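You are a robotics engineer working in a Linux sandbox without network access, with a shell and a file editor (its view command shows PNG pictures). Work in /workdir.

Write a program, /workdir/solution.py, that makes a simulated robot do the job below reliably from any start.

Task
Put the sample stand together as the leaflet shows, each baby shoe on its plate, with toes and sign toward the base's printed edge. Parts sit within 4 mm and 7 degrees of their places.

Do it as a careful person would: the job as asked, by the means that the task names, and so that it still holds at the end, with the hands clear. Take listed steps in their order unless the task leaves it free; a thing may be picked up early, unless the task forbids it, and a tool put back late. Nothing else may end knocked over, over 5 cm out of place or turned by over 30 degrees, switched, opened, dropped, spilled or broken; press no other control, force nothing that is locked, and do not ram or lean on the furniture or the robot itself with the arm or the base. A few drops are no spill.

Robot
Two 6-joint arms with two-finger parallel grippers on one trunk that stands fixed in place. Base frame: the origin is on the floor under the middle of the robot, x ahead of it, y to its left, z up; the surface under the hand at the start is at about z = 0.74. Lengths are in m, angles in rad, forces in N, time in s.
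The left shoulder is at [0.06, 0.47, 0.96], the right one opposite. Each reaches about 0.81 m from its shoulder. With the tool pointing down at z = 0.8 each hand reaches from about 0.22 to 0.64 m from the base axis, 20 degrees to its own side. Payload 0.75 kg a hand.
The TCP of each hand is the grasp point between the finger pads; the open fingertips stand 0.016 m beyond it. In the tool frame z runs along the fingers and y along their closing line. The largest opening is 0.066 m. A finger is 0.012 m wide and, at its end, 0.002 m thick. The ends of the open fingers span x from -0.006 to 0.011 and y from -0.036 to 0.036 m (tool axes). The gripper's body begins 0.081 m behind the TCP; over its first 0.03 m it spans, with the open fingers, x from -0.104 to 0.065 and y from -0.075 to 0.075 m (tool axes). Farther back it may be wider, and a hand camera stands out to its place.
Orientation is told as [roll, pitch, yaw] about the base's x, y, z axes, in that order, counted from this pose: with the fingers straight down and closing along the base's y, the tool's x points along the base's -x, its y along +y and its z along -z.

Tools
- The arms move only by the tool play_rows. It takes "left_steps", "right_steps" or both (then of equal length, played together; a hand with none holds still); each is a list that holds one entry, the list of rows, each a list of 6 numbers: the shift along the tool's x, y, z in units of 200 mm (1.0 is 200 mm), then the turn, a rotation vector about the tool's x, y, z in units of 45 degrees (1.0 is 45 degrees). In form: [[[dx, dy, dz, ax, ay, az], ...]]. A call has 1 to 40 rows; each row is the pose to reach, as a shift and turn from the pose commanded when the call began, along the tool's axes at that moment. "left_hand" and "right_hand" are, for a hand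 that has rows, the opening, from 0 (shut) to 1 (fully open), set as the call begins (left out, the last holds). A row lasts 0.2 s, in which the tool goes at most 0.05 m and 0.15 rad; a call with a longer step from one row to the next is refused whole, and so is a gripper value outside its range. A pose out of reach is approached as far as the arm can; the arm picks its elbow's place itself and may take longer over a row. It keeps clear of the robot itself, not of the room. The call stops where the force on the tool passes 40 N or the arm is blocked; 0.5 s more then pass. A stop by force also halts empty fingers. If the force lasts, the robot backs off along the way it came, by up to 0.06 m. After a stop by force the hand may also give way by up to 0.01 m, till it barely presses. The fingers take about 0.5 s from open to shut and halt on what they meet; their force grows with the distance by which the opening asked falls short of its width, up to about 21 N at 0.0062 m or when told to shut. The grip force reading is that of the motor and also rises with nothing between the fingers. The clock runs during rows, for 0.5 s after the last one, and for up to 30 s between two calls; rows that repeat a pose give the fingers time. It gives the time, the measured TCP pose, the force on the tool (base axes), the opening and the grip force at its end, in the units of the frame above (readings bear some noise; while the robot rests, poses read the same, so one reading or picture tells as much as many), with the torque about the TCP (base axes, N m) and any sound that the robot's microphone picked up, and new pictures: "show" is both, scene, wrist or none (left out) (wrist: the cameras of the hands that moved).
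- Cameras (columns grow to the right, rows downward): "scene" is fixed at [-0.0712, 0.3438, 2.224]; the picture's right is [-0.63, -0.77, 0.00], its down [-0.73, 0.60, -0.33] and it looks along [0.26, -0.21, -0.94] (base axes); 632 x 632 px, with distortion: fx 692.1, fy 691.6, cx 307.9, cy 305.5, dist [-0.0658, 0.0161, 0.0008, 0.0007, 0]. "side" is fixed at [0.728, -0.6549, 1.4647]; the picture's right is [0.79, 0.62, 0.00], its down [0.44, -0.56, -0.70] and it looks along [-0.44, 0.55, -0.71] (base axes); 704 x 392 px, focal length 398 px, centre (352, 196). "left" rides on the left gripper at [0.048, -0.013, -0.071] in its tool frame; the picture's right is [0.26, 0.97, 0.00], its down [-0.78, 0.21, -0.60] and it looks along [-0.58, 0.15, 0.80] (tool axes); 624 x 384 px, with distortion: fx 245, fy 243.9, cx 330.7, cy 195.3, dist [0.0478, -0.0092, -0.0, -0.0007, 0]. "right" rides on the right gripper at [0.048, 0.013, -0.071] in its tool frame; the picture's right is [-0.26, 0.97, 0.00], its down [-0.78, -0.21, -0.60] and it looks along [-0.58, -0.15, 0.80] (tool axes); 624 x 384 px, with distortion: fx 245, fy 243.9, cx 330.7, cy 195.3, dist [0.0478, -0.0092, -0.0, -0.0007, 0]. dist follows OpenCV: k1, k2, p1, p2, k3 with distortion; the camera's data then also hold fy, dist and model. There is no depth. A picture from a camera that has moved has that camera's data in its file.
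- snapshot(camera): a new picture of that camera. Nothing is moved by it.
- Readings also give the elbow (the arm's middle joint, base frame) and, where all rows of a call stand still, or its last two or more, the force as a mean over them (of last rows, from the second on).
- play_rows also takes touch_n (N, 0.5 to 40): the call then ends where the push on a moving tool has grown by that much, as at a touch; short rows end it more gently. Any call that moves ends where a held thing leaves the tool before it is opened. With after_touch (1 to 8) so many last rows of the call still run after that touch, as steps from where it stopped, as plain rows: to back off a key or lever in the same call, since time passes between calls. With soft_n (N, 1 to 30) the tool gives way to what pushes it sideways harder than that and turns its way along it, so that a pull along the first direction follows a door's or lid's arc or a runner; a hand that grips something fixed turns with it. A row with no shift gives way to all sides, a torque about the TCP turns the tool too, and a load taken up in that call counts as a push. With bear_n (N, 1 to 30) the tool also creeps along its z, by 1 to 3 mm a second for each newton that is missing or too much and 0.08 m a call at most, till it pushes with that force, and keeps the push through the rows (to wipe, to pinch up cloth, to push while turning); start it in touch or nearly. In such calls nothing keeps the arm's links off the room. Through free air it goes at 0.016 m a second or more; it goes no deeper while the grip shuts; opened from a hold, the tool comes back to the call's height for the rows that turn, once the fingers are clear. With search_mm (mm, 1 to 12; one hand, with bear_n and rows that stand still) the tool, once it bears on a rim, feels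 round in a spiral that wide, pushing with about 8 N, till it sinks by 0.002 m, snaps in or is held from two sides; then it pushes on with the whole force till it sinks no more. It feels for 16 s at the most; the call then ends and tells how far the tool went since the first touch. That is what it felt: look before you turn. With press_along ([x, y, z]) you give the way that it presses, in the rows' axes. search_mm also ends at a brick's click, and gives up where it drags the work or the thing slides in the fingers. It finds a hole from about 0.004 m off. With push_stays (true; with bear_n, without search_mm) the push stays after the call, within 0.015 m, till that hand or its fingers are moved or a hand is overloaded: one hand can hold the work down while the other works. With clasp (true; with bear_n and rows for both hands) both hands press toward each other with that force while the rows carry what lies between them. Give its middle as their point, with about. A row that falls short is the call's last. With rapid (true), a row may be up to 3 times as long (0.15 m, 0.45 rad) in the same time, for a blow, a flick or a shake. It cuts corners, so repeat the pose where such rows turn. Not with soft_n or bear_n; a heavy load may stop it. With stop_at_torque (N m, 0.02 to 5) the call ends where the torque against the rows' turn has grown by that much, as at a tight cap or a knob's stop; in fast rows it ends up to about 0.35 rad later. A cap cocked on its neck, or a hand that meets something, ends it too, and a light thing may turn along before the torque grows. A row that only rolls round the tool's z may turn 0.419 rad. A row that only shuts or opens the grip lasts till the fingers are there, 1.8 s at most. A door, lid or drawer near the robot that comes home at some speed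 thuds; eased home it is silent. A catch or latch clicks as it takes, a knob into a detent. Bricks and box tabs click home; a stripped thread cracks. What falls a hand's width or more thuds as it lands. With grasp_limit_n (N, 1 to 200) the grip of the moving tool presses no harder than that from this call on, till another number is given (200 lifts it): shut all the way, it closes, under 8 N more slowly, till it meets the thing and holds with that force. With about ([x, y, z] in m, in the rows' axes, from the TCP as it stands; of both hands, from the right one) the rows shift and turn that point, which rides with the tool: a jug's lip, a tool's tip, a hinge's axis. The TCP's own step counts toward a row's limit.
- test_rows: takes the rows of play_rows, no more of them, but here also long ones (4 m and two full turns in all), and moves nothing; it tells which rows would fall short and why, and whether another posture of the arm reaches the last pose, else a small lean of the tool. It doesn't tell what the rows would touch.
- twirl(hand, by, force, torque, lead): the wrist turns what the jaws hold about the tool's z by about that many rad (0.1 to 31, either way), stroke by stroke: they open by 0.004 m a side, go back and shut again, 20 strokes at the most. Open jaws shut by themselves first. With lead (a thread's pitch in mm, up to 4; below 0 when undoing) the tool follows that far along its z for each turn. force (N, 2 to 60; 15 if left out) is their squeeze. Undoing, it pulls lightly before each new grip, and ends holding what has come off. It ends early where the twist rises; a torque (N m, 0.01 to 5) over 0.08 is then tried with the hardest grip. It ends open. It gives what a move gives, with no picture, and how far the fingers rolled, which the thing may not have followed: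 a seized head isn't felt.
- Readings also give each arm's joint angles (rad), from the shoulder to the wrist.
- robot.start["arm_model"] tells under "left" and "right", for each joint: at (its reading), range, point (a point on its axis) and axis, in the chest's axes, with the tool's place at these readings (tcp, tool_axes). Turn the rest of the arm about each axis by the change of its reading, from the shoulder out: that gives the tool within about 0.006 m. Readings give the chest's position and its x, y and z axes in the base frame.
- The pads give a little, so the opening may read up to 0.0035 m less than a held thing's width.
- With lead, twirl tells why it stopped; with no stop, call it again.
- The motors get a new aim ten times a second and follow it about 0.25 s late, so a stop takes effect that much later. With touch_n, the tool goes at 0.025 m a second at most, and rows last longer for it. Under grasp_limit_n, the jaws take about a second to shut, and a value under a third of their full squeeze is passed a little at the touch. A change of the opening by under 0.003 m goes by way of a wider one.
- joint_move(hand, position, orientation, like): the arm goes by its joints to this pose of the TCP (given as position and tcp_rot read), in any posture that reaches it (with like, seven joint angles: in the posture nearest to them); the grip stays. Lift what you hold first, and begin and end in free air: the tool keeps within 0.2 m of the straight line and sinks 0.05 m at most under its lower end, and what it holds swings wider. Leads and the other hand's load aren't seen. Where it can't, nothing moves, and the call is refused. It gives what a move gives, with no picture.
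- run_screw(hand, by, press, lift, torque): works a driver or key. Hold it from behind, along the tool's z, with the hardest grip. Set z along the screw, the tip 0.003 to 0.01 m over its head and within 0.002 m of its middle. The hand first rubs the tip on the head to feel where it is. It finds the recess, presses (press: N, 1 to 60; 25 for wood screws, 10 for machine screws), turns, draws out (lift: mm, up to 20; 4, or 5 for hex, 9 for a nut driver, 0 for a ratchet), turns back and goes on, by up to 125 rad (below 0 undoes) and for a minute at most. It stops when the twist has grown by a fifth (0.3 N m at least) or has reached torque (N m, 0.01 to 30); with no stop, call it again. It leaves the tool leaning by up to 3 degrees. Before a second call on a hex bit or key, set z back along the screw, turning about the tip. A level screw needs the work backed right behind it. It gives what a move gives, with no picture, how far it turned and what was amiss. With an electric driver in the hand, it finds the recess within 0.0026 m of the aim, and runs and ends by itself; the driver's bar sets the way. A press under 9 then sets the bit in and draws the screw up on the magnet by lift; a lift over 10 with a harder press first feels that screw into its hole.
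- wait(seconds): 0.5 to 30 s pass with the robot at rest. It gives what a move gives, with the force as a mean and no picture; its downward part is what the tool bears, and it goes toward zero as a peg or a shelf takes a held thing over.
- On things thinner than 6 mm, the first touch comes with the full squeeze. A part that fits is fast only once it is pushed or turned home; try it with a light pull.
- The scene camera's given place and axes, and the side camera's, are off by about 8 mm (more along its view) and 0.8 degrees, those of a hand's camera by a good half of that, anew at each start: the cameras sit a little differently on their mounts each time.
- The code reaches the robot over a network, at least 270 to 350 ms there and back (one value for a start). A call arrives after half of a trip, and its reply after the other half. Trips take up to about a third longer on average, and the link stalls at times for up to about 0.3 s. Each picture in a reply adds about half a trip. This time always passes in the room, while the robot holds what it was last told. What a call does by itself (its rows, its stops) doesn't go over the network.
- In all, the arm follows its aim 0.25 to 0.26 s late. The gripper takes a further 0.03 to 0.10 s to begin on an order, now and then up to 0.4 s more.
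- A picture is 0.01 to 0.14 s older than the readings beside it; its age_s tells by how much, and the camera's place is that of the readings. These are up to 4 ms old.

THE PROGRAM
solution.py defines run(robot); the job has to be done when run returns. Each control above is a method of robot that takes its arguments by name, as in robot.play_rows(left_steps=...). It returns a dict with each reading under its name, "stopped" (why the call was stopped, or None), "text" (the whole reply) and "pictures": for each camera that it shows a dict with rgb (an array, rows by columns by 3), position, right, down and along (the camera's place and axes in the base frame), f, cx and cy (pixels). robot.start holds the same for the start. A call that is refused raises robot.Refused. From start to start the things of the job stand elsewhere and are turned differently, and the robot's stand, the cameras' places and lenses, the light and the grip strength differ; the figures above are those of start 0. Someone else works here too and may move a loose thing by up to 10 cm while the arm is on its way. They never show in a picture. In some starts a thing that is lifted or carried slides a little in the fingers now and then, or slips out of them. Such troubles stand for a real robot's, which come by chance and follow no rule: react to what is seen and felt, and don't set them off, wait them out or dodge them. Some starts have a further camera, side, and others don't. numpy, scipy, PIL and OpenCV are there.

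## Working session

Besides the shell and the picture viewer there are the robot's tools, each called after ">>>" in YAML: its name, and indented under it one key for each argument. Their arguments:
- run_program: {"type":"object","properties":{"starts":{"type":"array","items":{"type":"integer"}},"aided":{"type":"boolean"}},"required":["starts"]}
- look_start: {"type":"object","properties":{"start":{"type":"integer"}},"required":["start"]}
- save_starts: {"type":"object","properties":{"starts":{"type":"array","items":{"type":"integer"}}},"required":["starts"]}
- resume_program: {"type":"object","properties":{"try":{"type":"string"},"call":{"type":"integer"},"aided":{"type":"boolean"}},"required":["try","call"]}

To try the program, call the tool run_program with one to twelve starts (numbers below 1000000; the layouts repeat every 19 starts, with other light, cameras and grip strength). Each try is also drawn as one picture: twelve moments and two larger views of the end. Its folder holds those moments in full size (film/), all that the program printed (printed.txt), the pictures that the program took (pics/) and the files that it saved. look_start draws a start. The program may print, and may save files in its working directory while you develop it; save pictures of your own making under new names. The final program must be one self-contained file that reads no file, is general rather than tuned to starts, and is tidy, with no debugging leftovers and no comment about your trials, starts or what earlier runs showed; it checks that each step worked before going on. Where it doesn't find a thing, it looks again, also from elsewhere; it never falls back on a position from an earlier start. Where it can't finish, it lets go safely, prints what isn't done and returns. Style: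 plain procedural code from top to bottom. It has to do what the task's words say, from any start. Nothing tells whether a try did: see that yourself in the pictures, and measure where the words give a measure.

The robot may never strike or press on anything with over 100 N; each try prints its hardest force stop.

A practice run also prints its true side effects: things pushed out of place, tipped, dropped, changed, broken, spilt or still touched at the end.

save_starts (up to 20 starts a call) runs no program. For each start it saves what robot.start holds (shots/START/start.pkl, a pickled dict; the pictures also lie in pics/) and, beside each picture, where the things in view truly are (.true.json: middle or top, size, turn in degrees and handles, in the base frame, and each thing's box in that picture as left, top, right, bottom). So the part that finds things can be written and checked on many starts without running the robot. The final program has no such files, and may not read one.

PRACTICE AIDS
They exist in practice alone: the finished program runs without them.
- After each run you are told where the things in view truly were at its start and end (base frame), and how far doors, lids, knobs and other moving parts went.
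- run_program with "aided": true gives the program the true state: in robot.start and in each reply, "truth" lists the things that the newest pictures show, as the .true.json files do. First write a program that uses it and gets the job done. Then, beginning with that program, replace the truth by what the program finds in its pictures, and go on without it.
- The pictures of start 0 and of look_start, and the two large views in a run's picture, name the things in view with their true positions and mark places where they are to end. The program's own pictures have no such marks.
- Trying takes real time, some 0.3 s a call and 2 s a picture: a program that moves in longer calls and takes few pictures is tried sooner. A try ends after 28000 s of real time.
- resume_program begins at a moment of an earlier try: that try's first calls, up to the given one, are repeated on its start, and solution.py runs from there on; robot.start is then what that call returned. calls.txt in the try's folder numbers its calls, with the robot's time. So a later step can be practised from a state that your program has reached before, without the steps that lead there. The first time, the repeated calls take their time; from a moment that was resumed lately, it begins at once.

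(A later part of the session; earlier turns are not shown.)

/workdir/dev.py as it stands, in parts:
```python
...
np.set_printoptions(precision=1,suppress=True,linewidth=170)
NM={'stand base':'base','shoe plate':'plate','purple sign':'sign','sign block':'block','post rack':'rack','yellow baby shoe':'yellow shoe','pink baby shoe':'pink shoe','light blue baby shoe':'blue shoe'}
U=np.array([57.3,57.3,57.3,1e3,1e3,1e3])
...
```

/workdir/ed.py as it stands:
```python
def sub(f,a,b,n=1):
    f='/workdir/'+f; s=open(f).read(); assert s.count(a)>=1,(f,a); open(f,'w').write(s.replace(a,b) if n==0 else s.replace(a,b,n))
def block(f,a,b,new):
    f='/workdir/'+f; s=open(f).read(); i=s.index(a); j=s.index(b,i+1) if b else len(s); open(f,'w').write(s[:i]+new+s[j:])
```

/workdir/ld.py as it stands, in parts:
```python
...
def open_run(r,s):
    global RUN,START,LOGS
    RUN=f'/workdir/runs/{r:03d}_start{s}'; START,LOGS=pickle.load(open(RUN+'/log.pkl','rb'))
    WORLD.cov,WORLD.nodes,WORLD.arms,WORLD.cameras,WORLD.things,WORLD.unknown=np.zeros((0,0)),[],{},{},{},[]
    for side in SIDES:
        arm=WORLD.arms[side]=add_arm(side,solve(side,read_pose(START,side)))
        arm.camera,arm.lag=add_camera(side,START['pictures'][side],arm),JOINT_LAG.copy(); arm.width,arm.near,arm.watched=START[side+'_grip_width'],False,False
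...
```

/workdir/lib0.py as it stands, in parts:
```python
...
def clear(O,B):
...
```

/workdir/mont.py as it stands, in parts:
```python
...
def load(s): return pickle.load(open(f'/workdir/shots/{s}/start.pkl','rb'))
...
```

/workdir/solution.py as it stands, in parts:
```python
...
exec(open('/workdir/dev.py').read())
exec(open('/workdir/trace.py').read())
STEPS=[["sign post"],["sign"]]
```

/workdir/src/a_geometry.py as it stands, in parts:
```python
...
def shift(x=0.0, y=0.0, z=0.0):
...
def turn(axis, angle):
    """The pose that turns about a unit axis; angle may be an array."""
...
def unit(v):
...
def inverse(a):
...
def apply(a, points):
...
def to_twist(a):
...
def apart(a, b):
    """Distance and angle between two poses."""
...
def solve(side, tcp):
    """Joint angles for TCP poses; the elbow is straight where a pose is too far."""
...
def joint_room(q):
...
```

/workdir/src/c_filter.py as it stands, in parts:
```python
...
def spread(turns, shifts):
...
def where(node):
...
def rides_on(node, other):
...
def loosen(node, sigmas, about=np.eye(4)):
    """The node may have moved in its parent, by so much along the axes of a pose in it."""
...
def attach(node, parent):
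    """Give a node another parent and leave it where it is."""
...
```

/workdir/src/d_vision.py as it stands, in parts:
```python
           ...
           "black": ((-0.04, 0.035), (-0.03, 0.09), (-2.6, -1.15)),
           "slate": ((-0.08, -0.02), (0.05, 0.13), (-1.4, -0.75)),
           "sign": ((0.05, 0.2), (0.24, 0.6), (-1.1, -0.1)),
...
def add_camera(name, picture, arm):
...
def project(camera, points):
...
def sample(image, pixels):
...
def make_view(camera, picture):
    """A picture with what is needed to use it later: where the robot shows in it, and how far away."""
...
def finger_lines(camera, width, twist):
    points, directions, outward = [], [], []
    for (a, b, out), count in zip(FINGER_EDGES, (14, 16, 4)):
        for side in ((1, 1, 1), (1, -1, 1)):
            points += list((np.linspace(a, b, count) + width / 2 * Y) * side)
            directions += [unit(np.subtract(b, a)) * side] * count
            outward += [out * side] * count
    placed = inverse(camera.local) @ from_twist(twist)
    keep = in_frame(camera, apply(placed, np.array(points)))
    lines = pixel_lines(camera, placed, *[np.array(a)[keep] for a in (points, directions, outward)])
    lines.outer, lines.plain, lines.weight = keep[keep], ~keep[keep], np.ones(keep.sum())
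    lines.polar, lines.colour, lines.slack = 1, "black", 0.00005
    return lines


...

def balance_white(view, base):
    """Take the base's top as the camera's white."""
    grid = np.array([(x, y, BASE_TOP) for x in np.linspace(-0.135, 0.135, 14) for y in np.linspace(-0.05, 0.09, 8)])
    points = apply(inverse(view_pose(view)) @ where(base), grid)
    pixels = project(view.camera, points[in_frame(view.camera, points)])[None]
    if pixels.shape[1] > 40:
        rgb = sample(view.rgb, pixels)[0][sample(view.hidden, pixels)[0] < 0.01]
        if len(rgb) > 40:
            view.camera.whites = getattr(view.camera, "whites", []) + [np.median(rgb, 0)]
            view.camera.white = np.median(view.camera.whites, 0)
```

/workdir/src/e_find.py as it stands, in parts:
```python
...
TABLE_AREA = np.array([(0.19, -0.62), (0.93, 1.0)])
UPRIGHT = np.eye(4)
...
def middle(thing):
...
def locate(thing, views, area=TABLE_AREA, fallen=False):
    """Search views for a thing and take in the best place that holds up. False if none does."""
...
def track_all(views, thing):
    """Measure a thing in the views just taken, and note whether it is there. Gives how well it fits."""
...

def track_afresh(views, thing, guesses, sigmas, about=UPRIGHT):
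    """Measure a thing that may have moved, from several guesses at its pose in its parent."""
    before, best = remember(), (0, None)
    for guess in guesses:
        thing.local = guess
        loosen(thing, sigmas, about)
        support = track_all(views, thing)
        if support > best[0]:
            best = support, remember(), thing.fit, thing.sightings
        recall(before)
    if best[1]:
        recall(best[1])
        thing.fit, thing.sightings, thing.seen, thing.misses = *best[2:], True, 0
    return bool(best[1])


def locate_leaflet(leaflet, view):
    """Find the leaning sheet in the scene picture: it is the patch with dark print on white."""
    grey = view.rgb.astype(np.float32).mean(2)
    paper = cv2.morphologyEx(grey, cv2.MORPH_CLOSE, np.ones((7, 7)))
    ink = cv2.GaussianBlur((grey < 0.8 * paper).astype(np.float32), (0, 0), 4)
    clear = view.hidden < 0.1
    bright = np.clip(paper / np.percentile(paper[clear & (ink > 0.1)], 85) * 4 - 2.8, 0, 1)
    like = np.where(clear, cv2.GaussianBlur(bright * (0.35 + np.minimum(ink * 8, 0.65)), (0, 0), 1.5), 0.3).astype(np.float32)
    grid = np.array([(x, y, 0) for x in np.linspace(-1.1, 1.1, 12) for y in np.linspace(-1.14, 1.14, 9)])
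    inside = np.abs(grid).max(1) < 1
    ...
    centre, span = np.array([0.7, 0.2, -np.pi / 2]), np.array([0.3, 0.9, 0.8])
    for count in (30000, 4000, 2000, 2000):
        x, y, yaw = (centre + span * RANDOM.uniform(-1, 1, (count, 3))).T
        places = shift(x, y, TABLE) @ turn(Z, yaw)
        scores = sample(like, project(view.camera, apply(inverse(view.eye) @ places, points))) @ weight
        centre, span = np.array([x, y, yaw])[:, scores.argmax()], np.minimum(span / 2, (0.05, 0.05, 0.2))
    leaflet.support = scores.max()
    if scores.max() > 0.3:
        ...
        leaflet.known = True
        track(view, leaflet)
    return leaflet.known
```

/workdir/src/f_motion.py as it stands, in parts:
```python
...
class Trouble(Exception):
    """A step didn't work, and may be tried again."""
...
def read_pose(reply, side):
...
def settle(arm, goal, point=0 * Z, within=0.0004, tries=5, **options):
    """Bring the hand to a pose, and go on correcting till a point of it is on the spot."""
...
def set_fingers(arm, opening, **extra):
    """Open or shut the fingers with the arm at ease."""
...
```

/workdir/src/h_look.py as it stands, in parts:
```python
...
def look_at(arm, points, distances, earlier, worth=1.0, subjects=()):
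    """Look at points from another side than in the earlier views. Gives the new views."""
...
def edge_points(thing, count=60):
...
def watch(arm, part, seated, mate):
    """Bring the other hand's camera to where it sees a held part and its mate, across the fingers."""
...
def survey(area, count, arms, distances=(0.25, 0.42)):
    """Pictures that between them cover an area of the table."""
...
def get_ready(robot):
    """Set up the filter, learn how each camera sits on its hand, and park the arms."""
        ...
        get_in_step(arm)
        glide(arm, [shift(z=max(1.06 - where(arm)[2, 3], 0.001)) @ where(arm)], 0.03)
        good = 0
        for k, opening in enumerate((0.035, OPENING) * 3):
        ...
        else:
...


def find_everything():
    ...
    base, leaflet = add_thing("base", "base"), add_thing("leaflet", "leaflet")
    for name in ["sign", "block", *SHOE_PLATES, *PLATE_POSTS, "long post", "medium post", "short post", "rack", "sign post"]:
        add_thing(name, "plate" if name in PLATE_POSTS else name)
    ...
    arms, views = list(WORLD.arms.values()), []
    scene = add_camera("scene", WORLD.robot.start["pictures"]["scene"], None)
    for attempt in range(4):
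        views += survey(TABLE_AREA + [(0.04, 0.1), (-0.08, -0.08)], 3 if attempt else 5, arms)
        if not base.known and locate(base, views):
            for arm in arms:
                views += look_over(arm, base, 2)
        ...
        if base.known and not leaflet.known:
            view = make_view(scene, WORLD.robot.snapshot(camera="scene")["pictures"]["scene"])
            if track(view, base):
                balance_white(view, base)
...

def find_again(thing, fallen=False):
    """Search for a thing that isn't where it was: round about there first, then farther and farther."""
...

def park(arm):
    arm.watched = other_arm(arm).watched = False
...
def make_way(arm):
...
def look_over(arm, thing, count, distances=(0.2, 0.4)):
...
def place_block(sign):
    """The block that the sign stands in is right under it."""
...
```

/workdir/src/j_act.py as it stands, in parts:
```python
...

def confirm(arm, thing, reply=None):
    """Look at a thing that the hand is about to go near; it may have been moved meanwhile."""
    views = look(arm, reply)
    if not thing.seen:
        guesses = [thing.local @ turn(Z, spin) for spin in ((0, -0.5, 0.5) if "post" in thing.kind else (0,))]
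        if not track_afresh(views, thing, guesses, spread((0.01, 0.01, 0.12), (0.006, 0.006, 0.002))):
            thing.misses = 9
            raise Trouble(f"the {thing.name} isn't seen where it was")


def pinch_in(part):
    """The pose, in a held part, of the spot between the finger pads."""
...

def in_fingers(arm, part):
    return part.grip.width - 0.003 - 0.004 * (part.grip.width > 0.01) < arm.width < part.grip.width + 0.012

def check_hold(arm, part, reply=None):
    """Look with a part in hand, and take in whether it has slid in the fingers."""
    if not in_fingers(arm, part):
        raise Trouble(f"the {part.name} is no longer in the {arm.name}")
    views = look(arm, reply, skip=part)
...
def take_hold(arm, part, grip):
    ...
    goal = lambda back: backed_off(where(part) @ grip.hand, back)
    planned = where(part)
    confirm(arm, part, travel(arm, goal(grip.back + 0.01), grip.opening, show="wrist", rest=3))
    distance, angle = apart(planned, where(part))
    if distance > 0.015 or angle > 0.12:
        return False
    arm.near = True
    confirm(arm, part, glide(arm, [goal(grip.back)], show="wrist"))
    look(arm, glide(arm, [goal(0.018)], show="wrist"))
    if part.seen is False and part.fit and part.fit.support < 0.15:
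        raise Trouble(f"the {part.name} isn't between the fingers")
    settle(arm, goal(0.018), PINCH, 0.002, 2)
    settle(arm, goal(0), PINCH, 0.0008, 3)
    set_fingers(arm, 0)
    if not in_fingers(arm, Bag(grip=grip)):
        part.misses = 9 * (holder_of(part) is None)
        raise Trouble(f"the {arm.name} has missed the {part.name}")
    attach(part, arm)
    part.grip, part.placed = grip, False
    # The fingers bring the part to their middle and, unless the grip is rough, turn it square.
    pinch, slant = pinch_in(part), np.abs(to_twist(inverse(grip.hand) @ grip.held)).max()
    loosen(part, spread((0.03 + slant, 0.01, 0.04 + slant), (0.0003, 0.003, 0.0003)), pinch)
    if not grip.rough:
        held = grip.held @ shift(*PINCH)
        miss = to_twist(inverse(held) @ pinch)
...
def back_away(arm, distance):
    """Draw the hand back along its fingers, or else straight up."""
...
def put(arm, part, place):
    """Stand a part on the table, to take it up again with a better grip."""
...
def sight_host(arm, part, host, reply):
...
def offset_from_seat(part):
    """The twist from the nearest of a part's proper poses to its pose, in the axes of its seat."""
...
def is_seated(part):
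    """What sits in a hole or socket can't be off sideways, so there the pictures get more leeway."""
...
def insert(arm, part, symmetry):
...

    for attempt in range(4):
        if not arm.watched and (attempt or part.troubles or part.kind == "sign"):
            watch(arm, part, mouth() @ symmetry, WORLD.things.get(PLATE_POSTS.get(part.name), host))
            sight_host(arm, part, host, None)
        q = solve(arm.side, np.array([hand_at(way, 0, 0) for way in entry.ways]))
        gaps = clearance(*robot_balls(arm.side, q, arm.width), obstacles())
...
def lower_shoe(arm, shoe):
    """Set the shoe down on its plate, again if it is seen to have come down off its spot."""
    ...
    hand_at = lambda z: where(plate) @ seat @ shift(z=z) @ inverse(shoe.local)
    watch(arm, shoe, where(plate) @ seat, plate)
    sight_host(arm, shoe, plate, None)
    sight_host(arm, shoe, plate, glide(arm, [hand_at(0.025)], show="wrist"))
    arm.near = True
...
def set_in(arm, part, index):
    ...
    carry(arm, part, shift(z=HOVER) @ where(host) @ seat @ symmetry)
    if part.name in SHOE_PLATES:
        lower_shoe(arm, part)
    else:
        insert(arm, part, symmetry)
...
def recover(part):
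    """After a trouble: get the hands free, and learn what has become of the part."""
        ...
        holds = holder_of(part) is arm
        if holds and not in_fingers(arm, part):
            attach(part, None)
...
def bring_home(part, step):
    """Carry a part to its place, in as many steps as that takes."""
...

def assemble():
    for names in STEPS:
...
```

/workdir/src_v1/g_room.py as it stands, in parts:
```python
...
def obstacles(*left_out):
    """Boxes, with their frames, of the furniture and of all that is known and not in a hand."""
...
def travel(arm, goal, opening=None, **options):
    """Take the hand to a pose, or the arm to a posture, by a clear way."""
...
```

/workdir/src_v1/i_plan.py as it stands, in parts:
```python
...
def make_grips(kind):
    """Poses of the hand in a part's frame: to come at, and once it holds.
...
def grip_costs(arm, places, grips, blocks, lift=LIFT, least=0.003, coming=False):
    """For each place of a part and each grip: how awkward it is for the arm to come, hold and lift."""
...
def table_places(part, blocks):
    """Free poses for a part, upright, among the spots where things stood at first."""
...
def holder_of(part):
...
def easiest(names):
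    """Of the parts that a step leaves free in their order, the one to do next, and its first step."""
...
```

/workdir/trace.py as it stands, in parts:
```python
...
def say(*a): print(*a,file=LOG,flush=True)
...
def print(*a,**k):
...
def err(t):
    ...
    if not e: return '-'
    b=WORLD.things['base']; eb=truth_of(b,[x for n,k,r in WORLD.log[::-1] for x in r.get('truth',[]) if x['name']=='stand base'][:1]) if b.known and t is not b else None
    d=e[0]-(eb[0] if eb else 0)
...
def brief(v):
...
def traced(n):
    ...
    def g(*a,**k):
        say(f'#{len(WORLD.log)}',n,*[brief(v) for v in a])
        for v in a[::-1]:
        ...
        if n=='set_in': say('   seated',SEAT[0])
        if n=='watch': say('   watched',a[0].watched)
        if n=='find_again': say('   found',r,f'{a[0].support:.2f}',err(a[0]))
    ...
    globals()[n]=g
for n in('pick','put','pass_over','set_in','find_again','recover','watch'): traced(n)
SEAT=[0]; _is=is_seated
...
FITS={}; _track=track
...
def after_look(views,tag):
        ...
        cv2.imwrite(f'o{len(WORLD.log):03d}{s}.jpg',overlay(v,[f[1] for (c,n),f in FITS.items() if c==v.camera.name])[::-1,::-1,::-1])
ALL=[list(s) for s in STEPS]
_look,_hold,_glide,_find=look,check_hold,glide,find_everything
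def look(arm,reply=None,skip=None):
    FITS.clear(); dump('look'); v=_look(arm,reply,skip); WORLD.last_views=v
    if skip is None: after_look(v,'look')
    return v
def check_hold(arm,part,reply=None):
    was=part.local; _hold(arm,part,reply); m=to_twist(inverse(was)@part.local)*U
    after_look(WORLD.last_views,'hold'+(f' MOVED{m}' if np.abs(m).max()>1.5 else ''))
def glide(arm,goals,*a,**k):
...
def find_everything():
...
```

View /workdir/v/a.png

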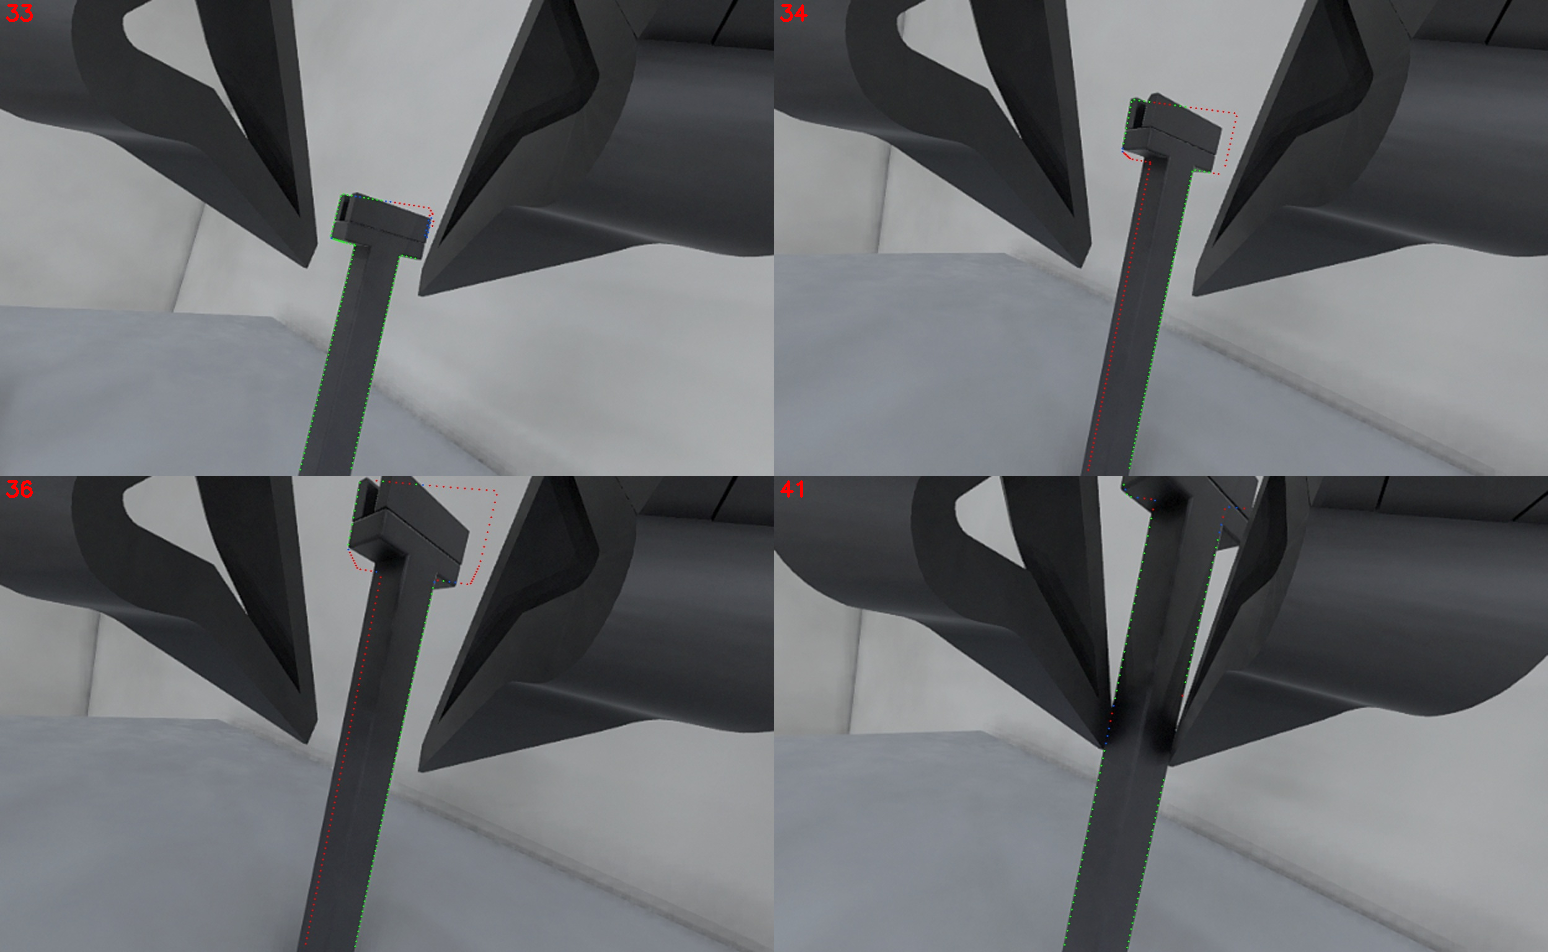

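```bash
cd /workdir; cat > t8.py <<'E'
exec(open('/workdir/ld.py').read())
np.set_printoptions(precision=2)
for d in sorted(glob.glob('shots/*'),key=lambda x:int(x[6:])):
    S=pickle.load(open(d+'/start.pkl','rb')); o=d[6:]
    for side in SIDES:
        P=read_pose(S,side); q=solve(side,P); up=shift(z=max(1.06-P[2,3],0.001))@P
        o+=f' | {P[:3,3]} room {joint_room(q):.2f} up {joint_room(solve(side,up)):.2f}'
    print(o)
E
python3 t8.py; grep -h "seated\|!!\|MOVED\|pass_over\|put " runs/018_start{16,1,7,10}/trace.txt | cut -c1-170; sed -n '/pick right hand sign/,$p' runs/018_start7/trace.txt | cut -c1-150
```

```text
0 | [0.28 0.06 1.05] room 0.41 up 0.38 | [ 0.36 -0.21  0.99] room 0.71 up 0.50
1 | [0.32 0.16 1.03] room 0.58 up 0.49 | [ 0.38 -0.18  1.01] room 0.62 up 0.45
2 | [0.46 0.35 0.98] room 0.74 up 0.47 | [ 0.35 -0.01  0.98] room 0.38 up -0.13
3 | [0.31 0.17 1.07] room 0.48 up 0.48 | [ 0.34 -0.1   1.03] room 0.49 up 0.38
4 | [0.32 0.16 1.06] room 0.50 up 0.49 | [ 0.33 -0.11  0.98] room 0.67 up 0.41
5 | [0.34 0.07 1.03] room 0.43 up 0.30 | [ 0.35 -0.22  1.02] room 0.65 up 0.51
6 | [0.35 0.07 1.  ] room 0.52 up 0.29 | [ 0.42 -0.31  1.01] room 0.66 up 0.50
7 | [0.27 0.09 1.07] room 0.39 up 0.39 | [ 0.39 -0.28  1.04] room 0.57 up 0.51
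8 | [0.33 0.13 1.01] room 0.61 up 0.44 | [ 0.33 -0.12  1.03] room 0.52 up 0.42
9 | [0.33 0.14 1.06] room 0.46 up 0.46 | [ 0.26 -0.12  1.08] room 0.43 up 0.43
10 | [0.28 0.08 1.07] room 0.38 up 0.37 | [ 0.36 -0.2   0.98] room 0.75 up 0.49
11 | [0.37 0.2  1.01] room 0.65 up 0.48 | [ 0.34 -0.1   1.  ] room 0.58 up 0.38
12 | [0.39 0.16 0.99] room 0.66 up 0.41 | [ 0.36 -0.2   1.02] room 0.63 up 0.49
13 | [0.37 0.2  0.98] room 0.74 up 0.48 | [ 0.34 -0.09  1.01] room 0.52 up 0.35
14 | [0.38 0.65 1.06] room 0.52 up 0.52 | [ 0.41 -0.31  1.07] room 0.47 up 0.47
15 | [0.42 0.33 1.04] room 0.59 up 0.51 | [ 0.35 -0.05  1.03] room 0.36 up 0.19
16 | [0.39 0.62 1.  ] room 0.73 up 0.52 | [ 0.34 -0.28  1.07] room 0.50 up 0.49
17 | [0.28 0.08 1.07] room 0.40 up 0.40 | [ 0.27 -0.11  1.07] room 0.44 up 0.44
18 | [0.37 0.19 0.99] room 0.71 up 0.48 | [ 0.35 -0.06  1.  ] room 0.49 up 0.23
   seated [-0.1 -0.   0.1  2.1  0.6  0.1]
  #63 hold MOVED[0.5 0.6 1.  0.4 1.7 1.9] w4.0 | sign T70/13 (1,1,1)y0t0 | sign p - (-0,1,-1)y0t0
   seated [ 0.  -0.3  0.4  0.1 -0.   0.1]
   seated [ 0.4  0.   1.  -0.9  3.1  1.3]
#64 pass_over right hand sign [377.2  59.3 932.2] grip (-20,0,52)p60s0.0
   seated [ 0.8  0.4 -1.1  1.5  0.2  0.6]
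   seated [ 0.1 -0.4 -0.5 -1.5 -0.6  1. ]
#74 pass_over right hand sign [406.2 -61.8 946.4] grip (40,0,52)p70s0.0
  #86 hold MOVED[ 0.1 -1.5 -0.  -1.9  0.  -3.4] w3.8 | sign T41/1 (1,-1,-0)y0t1 | sign p - (-0,-1,-1)y-0t0
   seated [-0.5 -0.2 -1.6 -0.1  0.7  0.8]
  #38 hold MOVED[ 0.3 -0.3  0.   0.9  0.7 -7.2] w15.0 | sign p T51/4 (0,-1,-7)y-0t1 | base T88/1 (4,-2,-0)y-1t0
  #53 hold MOVED[-0.1  2.  -0.2 -2.9 -0.1  7.9] w15.0 | sign p T59/3,T62/2 (1,-1,0)y-1t1 | base T87/4,T80/1 (4,-2,-1)y-1t0
   seated [-0.1  0.  -0.1  0.3  0.8  1.3]
   seated [-0.1 -0.3  0.5  1.   0.1 -1.2]
#64 pick right hand sign grip (-40,0,52)p20s0.0
  #66 look w29.9 | sign T74/3 (1,-1,-0)y0t0
  #67 look w29.9 | sign T76/2 (1,-0,-0)y0t0
  #68 look w29.9 | sign T75/1 (1,0,-1)y0t0
  #74 hold w4.0 | sign T76/1 (3,-0,-1)y1t0 | sign p - (-0,-1,-1)y-0t0
#74 pass_over right hand sign [406.2 -61.8 946.4] grip (40,0,52)p70s0.0
  #75 hold w4.0 | sign T49/1 (3,0,-1)y1t20 | sign p - (-0,-1,-1)y-0t0
  #76 look w30.1 | sign T51/1 (3,-0,-1)y1t20 | sign p - (-0,-1,-1)y-0t0
  #77 look w30.1 | sign T54/0 (3,-0,-1)y1t20 | sign p - (-0,-1,-1)y-0t0
  #78 look w30.1 | sign T54/1 (3,-0,-1)y1t20 | sign p - (-0,-1,-1)y-0t0
  #85 hold w3.8 | sign T42/0 (2,0,-0)y1t20 | sign p - (-0,-1,-1)y-0t0
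#85 set_in left hand sign 0
  #86 hold MOVED[ 0.1 -1.5 -0.  -1.9  0.  -3.4] w3.8 | sign T41/1 (1,-1,-0)y0t1 | sign p - (-0,-1,-1)y-0t0
#86 watch left hand sign [446.9 130.2 927. ] sign post
   watched True
  #89 hold w3.8 | sign T34/0,T40/1 (1,-1,1)y0t1 | sign p T51/11,- (1,-0,-1)y0t0
  #91 hold w3.8 | sign T41/0,T37/0 (1,-0,0)y0t11 | sign p T53/2,- (1,-0,-0)y0t0
  #93 hold w3.8 | sign T50/0,T38/0 (1,0,1)y0t11 | sign p T52/1,T45/0 (1,-0,-0)y0t0
    #95 at [-11.3  -0.   -0.2  -0.2  -1.6  10.6] miss [-0.5  0.2 -0.2]
    #96 at [-11.5  -0.2  -0.3   0.4   6.8   9.1] miss [-1.7 -0.4 -0.3]
    #97 at [-11.7   0.2   0.2  -0.4   5.8   9. ] miss [-1.5  0.1 -1.3]
    #98 at [-0.3 -0.4 -0.6  1.3  0.9  2.6] miss [ 0.9 -0.8  1.1]
    #99 at [-0.2  0.   0.1 -0.2 -2.8  1. ] miss [-2.5 -0.2 -2.9]
    #100 at [-0.2  0.5 -0.3 -1.  -0.6  1.1] miss [-0.7  0.4 -2.7]
  #102 hold w3.8 | sign T44/1,T34/0 (2,-0,1)y0t1 | sign p T61/2,T58/2 (2,-0,-0)y2t1
  #105 look w30.0 | sign T48/4,T50/8 (1,-2,0)y0t0 | sign p T58/8,- (1,-1,-1)y2t0
   seated [-0.5 -0.2 -1.6 -0.1  0.7  0.8]
real 437 cpu 42 MB 528
```

```bash
cd /workdir; python3 - <<'E'
from ed import *
f='src/d_vision.py'
sub(f,'''           "slate":''','''           "dark": ((-1, 1), (-1, 1), (-9, -0.85)),
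           "slate":''')
sub(f,'1, "black", 0.00005','1, "dark", 0.00005')
sub(f,'''def balance_white(''','''def guess_white(views):
    """Till the base is found, take the brightest parts of each camera's pictures as its white."""
    for camera in {view.camera for view in views}:
        pixels = np.vstack([view.rgb[::3, ::3].reshape(-1, 3) for view in views if view.camera is camera]).astype(float)
        camera.white = np.median(pixels[pixels.sum(1) >= np.percentile(pixels.sum(1), 90)], 0)


def balance_white(''')
f='src/e_find.py'
block(f,'def track_afresh','def locate_leaflet','''def track_afresh(views, thing, guesses, sigmas, about=UPRIGHT, loyalty=None):
    """Measure a thing that may have moved, from several guesses at its pose in its parent.

    With loyalty, it is taken not to have moved unless a guess fits better by that much.
    """
    before, best = remember(), (0, None)
    trials = [(guess, sigmas, 0) for guess in guesses] + [(thing.local, 0 * sigmas, loyalty)] * (loyalty is not None)
    for guess, looseness, bonus in trials:
        thing.local = guess
        loosen(thing, looseness, about)
        support = track_all(views, thing)
        if support and support + bonus > best[0]:
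            best = support + bonus, remember(), thing.fit, thing.sightings
        recall(before)
    if best[1]:
        recall(best[1])
        thing.fit, thing.sightings, thing.seen, thing.misses = *best[2:], True, 0
    return bool(best[1])


''')
sub(f,'''    for count in (30000, 4000, 2000, 2000):
        x, y, yaw = (centre + span * RANDOM.uniform(-1, 1, (count, 3))).T
        places = shift(x, y, TABLE) @ turn(Z, yaw)
        scores = sample(like, project(view.camera, apply(inverse(view.eye) @ places, points))) @ weight
''','''    for batches in (15, 2, 1, 1):
        x, y, yaw = (centre + span * RANDOM.uniform(-1, 1, (2000 * batches, 3))).T
        places = shift(x, y, TABLE) @ turn(Z, yaw)
        scores = np.concatenate([sample(like, project(view.camera, apply(inverse(view.eye) @ some, points))) @ weight
                                 for some in np.split(places, batches)])
''')
f='src/h_look.py'
sub(f,'''        glide(arm, [shift(z=max(1.06 - where(arm)[2, 3], 0.001)) @ where(arm)], 0.03)
''','''        inward = unit((SHOULDER[side] - where(arm)[:3, 3]) * (1, 1, 0)) * 0.06
        glide(arm, [shift(*inward[:2], max(1.06 - where(arm)[2, 3], 0)) @ where(arm)], 0.03)
''')
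sub(f,'''        if not base.known and locate(base, views):
''','''        if not base.known:
            guess_white(views)
        if not base.known and locate(base, views):
''')
sub(f,'''            view = make_view(scene, WORLD.robot.snapshot(camera="scene")["pictures"]["scene"])
''','''            view = scene_view()
''')
sub(f,'''    scene = add_camera("scene",''','''    add_camera("scene",''')
sub(f,'''def look(arm''','''def scene_view():
    return make_view(WORLD.cameras["scene"], WORLD.robot.snapshot(camera="scene")["pictures"]["scene"])


def look(arm''')
block(f,'def find_again','def park','''def riders_of(thing):
    return [t for t in WORLD.things.values() if t is not thing and rides_on(t, thing)]


def find_again(thing, fallen=False):
    """Search for a thing that isn't where it was: round about there first, then farther and farther."""
    near, views, blind = middle(thing)[:2], [], WORLD.unknown
    arms = sorted(WORLD.arms.values(), key=lambda arm: np.linalg.norm(SHOULDER[arm.side][:2] - near))
    top = max(apply(where(t), t.shape.corners)[:, 2].max() for t in [thing] + riders_of(thing))
    for reach, count, lookers in ((0.13, 2, 1), (0.2, 3, 1), (0.35, 3, 2), (1.5, 5, 2)):
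        area = np.clip([near - reach, near + reach], *TABLE_AREA)
        WORLD.unknown = blind + [(np.array([[(*near - 0.12, 0), (*near + 0.12, TABLE + 0.08 if fallen else top)]]), UPRIGHT)]
        try:
            make_way(arms[0])
            views += survey(area, count, arms[:lookers], (0.17, 0.3) if reach < 0.3 else (0.25, 0.42))
        finally:
            WORLD.unknown = blind
        views += [scene_view()] if lookers > 1 else []
        if locate(thing, views, area, fallen or reach > 0.15):
            place_block(thing)
            return True
    return False


''')
f='src/j_act.py'
block(f,'def confirm','def pinch_in','''def confirm(arm, thing, reply=None):
    """Look at a thing that the hand is about to go near; it may have been moved, or misjudged from afar."""
    views = look(arm, reply, skip=thing)
    spins = np.arange(8 if thing.kind == "sign post" else 4 if thing.kind in POST_LENGTH else 1) * np.pi / 8
    if not track_afresh(views, thing, thing.local @ turn(Z, spins), spread((0.01, 0.01, 0.12), (0.005, 0.005, 0.002)), loyalty=0.06):
        thing.misses = 9
        raise Trouble(f"the {thing.name} isn't seen where it was")


''')
block(f,'def in_fingers','def check_hold','''def in_fingers(arm, grip):
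    return arm.width > grip.width - (0.007 if grip.width > 0.01 else 0.003)


''')
sub(f,'''    if not in_fingers(arm, part):
        raise Trouble(f"the {part.name} is no longer''','''    if not in_fingers(arm, part.grip):
        raise Trouble(f"the {part.name} is no longer''')
sub(f,'holds and not in_fingers(arm, part):','holds and not in_fingers(arm, part.grip):')
block(f,'    planned = where(part)\n','    attach(part, arm)','''    planned = where(part)

    def as_planned(reply):
        confirm(arm, part, reply)
        distance, angle = apart(planned, where(part))
        return distance < 0.015 and angle < 0.12

    if not as_planned(travel(arm, goal(grip.back + 0.01), grip.opening, show="wrist", rest=3)):
        return False
    if not as_planned(glide(arm, [goal(grip.back)], show="wrist")):
        return False
    arm.near = True
    look(arm, glide(arm, [goal(0.018)], show="wrist"))
    if part.seen is False and not as_planned(None):
        back_away(arm, grip.back)
        return False
    settle(arm, goal(0.018), PINCH, 0.002, 2)
    settle(arm, goal(0), PINCH, 0.0008, 3)
    set_fingers(arm, 0)
    if not in_fingers(arm, grip) or arm.width > grip.width + (0.012 if grip.rough else 0.004 if grip.width > 0.02 else 0.0015):
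        part.misses = 9 * (holder_of(part) is None)
        raise Trouble(f"the {arm.name} has missed the {part.name}")
''')
sub(f,'''    for attempt in range(4):
        if not arm.watched and (attempt or part.troubles or part.kind == "sign"):
            watch(arm, part, mouth() @ symmetry, WORLD.things.get(PLATE_POSTS.get(part.name), host))
            sight_host(arm, part, host, None)
''','''    for attempt in range(4):
''')
sub(f,'''    watch(arm, shoe, where(plate) @ seat, plate)
    sight_host(arm, shoe, plate, None)
''','')
sub(f,'''    if part.name in SHOE_PLATES:
        lower_shoe(arm, part)
''','''    watch(arm, part, shift(z=0.015) @ where(host) @ seat @ symmetry, WORLD.things.get(PLATE_POSTS.get(part.name), host))
    sight_host(arm, part, host, None)
    if part.name in SHOE_PLATES:
        lower_shoe(arm, part)
''')
block(f,'def assemble',None,'''def not_done():
    return [name for names in STEPS for name in names if name not in WORLD.things or not WORLD.things[name].placed]


def assemble():
    for names in STEPS:
        while todo := [name for name in names if name in not_done()]:
            bring_home(*easiest(todo))


def check_stand():
    """Look the stand over with both hands, and mark the shoes and the sign if they are out of place."""
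    parts = [WORLD.things[name] for name in (*SHOE_PLATES, "sign")]
    points, views, seen = np.vstack([edge_points(part, 25) for part in parts]), [], set()
    for part in parts:
        loosen(part, spread(0.01, 0.001))
    for arm in WORLD.arms.values():
        make_way(arm)
        for _ in range(2):
            views += look_at(arm, points, (0.2, 0.3), views, subjects=parts)
            seen |= {part for part in parts if part.seen}
    for part in parts:
        if part not in seen and part.misses:
            arm = min(WORLD.arms.values(), key=lambda arm: np.linalg.norm(SHOULDER[arm.side] - middle(part)))
            make_way(arm)
            found = track_afresh(look_over(arm, part, 1, (0.14, 0.24)), part, [part.local], spread(0.06, 0.005))
            part.misses = 0 if found else 9
        part.placed = part.misses < 9 and is_seated(part)


def clear_hands():
    """Put down what is still held, and draw the arms back."""
    for part in [thing for thing in WORLD.things.values() if holder_of(thing)]:
        recover(part)
        if arm := holder_of(part):
            blocks = obstacles(part)
            places = table_places(part, blocks)
            grip = Bag(held=inverse(part.local)[None], back=part.grip.back, opening=part.grip.opening)
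            put(arm, part, places[grip_costs(arm, places, grip, blocks).argmin()])
    for arm in WORLD.arms.values():
        park(arm)


def run(robot):
    try:
        get_ready(robot)
        WORLD.grips = {kind: make_grips(kind) for kind in (*HOLES, "plate", *SHOE_PLATES, "sign")}
        find_everything()
        for _ in range(3):
            assemble()
            check_stand()
            if not not_done():
                break
    except (Trouble, Defeat, robot.Refused) as reason:
        print(f"stopped: {reason}")
    try:
        clear_hands()
    except (Trouble, robot.Refused) as reason:
        print(f"the hands may not be clear: {reason}")
    print("not in place: " + ", ".join(not_done()) if not_done() else "the stand is put together")
''')
f='trace.py'
sub(f,"ALL=[list(s) for s in STEPS]","""ALL=[list(s) for s in STEPS]
_rem,_rec,_conf=remember,recall,confirm
def remember(): return (*_rem(),dict(FITS))
def recall(m): _rec(m); FITS.clear(); FITS.update(m[2])
def confirm(arm,thing,reply=None):
    was=thing.local
    try: _conf(arm,thing,reply)
    finally:
        m=to_twist(inverse(was)@thing.local)*U; after_look(WORLD.last_views,'conf'+(f' MOVED{m}' if np.abs(m).max()>5 else ''))""")
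sub(f,"'recover','watch')","'recover','watch','check_stand','clear_hands')")
sub(f,"        if n=='watch': say('   watched',a[0].watched)","        if n=='watch' and not a[0].watched: say('!! unwatched')\n        if n=='check_stand': say('   final',*[f'{x[:4]} {offset_from_seat(WORLD.things[x])*U}' for x in (*SHOE_PLATES,'sign')])")
sub(f,"        say(f'#{len(WORLD.log)}',n,*[brief(v) for v in a])","        if n!='watch': say(f'#{len(WORLD.log)}',n,*[brief(v) for v in a])")
sub('solution.py','STEPS=[["sign post"],["sign"]]\n','')
E
cat > sm.py <<'E'
"""summary of runs: python3 sm.py RUN [starts]"""
import pickle,sys,glob,re,numpy as np
np.set_printoptions(precision=0,suppress=True,linewidth=170)
NOM={'short post':[(-100,-25,32.5)],'medium post':[(0,-25,47.5)],'long post':[(100,-25,62.5)],'sign post':[(0,82,96)],'shoe plate':[(-100,-25,58.5),(0,-25,88.5),(100,-25,118.5)],
 'yellow baby shoe':[(-100,-20.5,98.5)],'pink baby shoe':[(0,-20.5,128.5)],'light blue baby shoe':[(100,-20.5,158.5)],'purple sign':[(0,82,210)]}
for run in sorted(glob.glob(f'/workdir/runs/{int(sys.argv[1]):03d}_*'),key=lambda r:int(r.split('start')[-1])):
    s=run.split('start')[-1]
    if sys.argv[2:] and s not in sys.argv[2:]: continue
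    L=open(run+'/trace.txt').read().split('\n'); print('=====',s,L[-2]); last=''
    for l in L:
        m=re.match(r' *#(\d+)',l); last=m.group(1) if m else last
        if 'FOUND' in l:
            bad=[p for p in l.split('FOUND')[1].split(';') if 'MISSING' in p or (re.search(r'(\d+)/(-?\d+)',p) and 'leaflet' not in p and (int(re.search(r'(\d+)/(-?\d+)',p)[1])>14 or abs(int(re.search(r'(\d+)/(-?\d+)',p)[2]))>6))]
            print(l.split('FOUND')[0],'found',';'.join(bad))
        elif l.startswith('!!') or '   found' in l or l.startswith('  File') or 'Error' in l: print(last,l[:150])
        elif re.search(r'^#\d+ (put|pass_over)',l): print(l[:70])
        elif 'MOVED' in l and max(abs(float(x)) for x in re.search(r'MOVED\[(.*?)\]',l)[1].split())>4.5: print(re.sub(r'\s+',' ',l)[:130])
    att={}
    cur=None
    for l in L:
        m=re.match(r'#\d+ set_in \w+ hand (.*) \d',l)
        if m: cur=m[1]
        if ' at [' in l and cur and 'shoe' not in cur:
            v=[float(x) for x in re.search(r'at \[(.*?)\]',l)[1].split()]; att.setdefault(cur,[]).append(np.hypot(v[0],v[1])>4)
    print('  tries',{k:sum(v)//3 for k,v in att.items() if sum(v)>=6})
    try: start,log=pickle.load(open(run+'/log.pkl','rb'))
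    except Exception: continue
    T={}
    for n,a,r in log:
        for name in {t['name'] for t in r.get('truth',[])}: T[name]=[t for t in r['truth'] if t['name']==name]
    if 'stand base' not in T: continue
    B=T['stand base'][0]; y=np.radians(B['yaw']); R=np.array([[np.cos(y),np.sin(y),0],[-np.sin(y),np.cos(y),0],[0,0,1]]); o=''
    for name in NOM:
        for t in T.get(name,[]):
            p=R@(np.array(t['centre'])-B['centre'])*1e3+(0,0,12); d=min((p-n for n in NOM[name]),key=np.linalg.norm)
            m=90 if 'post' in name else 360; dy=(t['yaw']-B['yaw']+(0 if 'sign' in name else 180)+m/2)%m-m/2
            if np.linalg.norm(d)>2.2 or abs(dy)>3 or t['tilt']>1: o+=f" {name} {d} y{dy:.0f} t{t['tilt']};"
    print('  end:',o)
E
cd /tmp/tt && python3 -c "exec(open('/workdir/solution.py').read())"; cd /workdir; python3 sm.py 18 7 10
```

```text
===== 7 real 437 cpu 42 MB 528
#38  found  rack MISSING 
#74 pass_over right hand sign [406.2 -61.8 946.4] grip (40,0,52)p70s0.
  tries {}
  end:  short post [356.  73.  -5.] y35 t0; medium post [210.  -3.  -0.] y-6 t0; long post [210. -12.  -0.] y-6 t0; shoe plate [ 272.  152. -106.] y26 t0; shoe plate [ 446.  117. -106.] y-7 t0; shoe plate [ 23. 225. -76.] y-97 t0; yellow baby shoe [-178.  241.  -65.] y168 t0; pink baby shoe [-456.  191.  -95.] y-11 t0; light blue baby shoe [-272.  262. -125.] y-9 t0;
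===== 10 real 407 cpu 38 MB 526
#29  found 
 #38 hold MOVED[ 0.3 -0.3 0. 0.9 0.7 -7.2] w15.0 | sign p T51/4 (0,-1,-7)y-0t1 | base T88/1 (4,-2,-0)y-1t0
 #53 hold MOVED[-0.1 2. -0.2 -2.9 -0.1 7.9] w15.0 | sign p T59/3,T62/2 (1,-1,0)y-1t1 | base T87/4,T80/1 (4,-2,-1)y-1t0
  tries {'sign post': np.int64(2)}
  end:  short post [-309.   81.   -5.] y-5 t0; medium post [-206.  205.   -0.] y7 t0; long post [-405.  192.   -0.] y7 t0; shoe plate [-417. -105.  -46.] y161 t0; shoe plate [-239. -135.  -46.] y-49 t0; shoe plate [-112.  -87.  -46.] y-172 t0; yellow baby shoe [397.  81. -65.] y-144 t0; pink baby shoe [455. 194. -95.] y111 t0; light blue baby shoe [ -58.  249. -125.] y-63 t0; purple sign [ 3. -0.  1.] y-1 t0;
```

```bash
cd /workdir; ls; wc -l src/*.py dev.py trace.py solution.py sm.py; cat solution.py
```

```text
c1.py
c2.py
cal.pkl
cal0.py
cal1.py
cal2.py
col.pkl
d0.pkl
d14.pkl
d16.pkl
d24.pkl
dev.py
ed.py
ex.py
fin.py
fing.pkl
kin.py
ld.py
leaf.pkl
lib0.py
lib1.py
m1.py
m2.py
m3.py
m4.py
m5.py
m6.py
m7.py
m8.py
mont.py
ov.py
pics
runs
sh.py
shots
sm.py
solution.py
src
src_v1
start0
t1.py
t2.py
t3.py
t4.py
t5.py
t6.py
t7.py
t8.py
tr.py
trace.py
v
vis0.py
   141 src/a_geometry.py
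   137 src/b_shapes.py
   126 src/c_filter.py
   364 src/d_vision.py
   243 src/e_find.py
   110 src/f_motion.py
   148 src/g_room.py
   229 src/h_look.py
   252 src/i_plan.py
   401 src/j_act.py
    49 dev.py
    97 trace.py
     6 solution.py
    38 sm.py
  2341 total
import glob,os
os.environ['OMP_NUM_THREADS']=os.environ['OPENBLAS_NUM_THREADS']='1'
for f in sorted(glob.glob('/workdir/src/[a-z]_*.py')): exec(compile(open(f).read(),f,'exec'))
cv2.setNumThreads(1)
exec(open('/workdir/dev.py').read())
exec(open('/workdir/trace.py').read())
```

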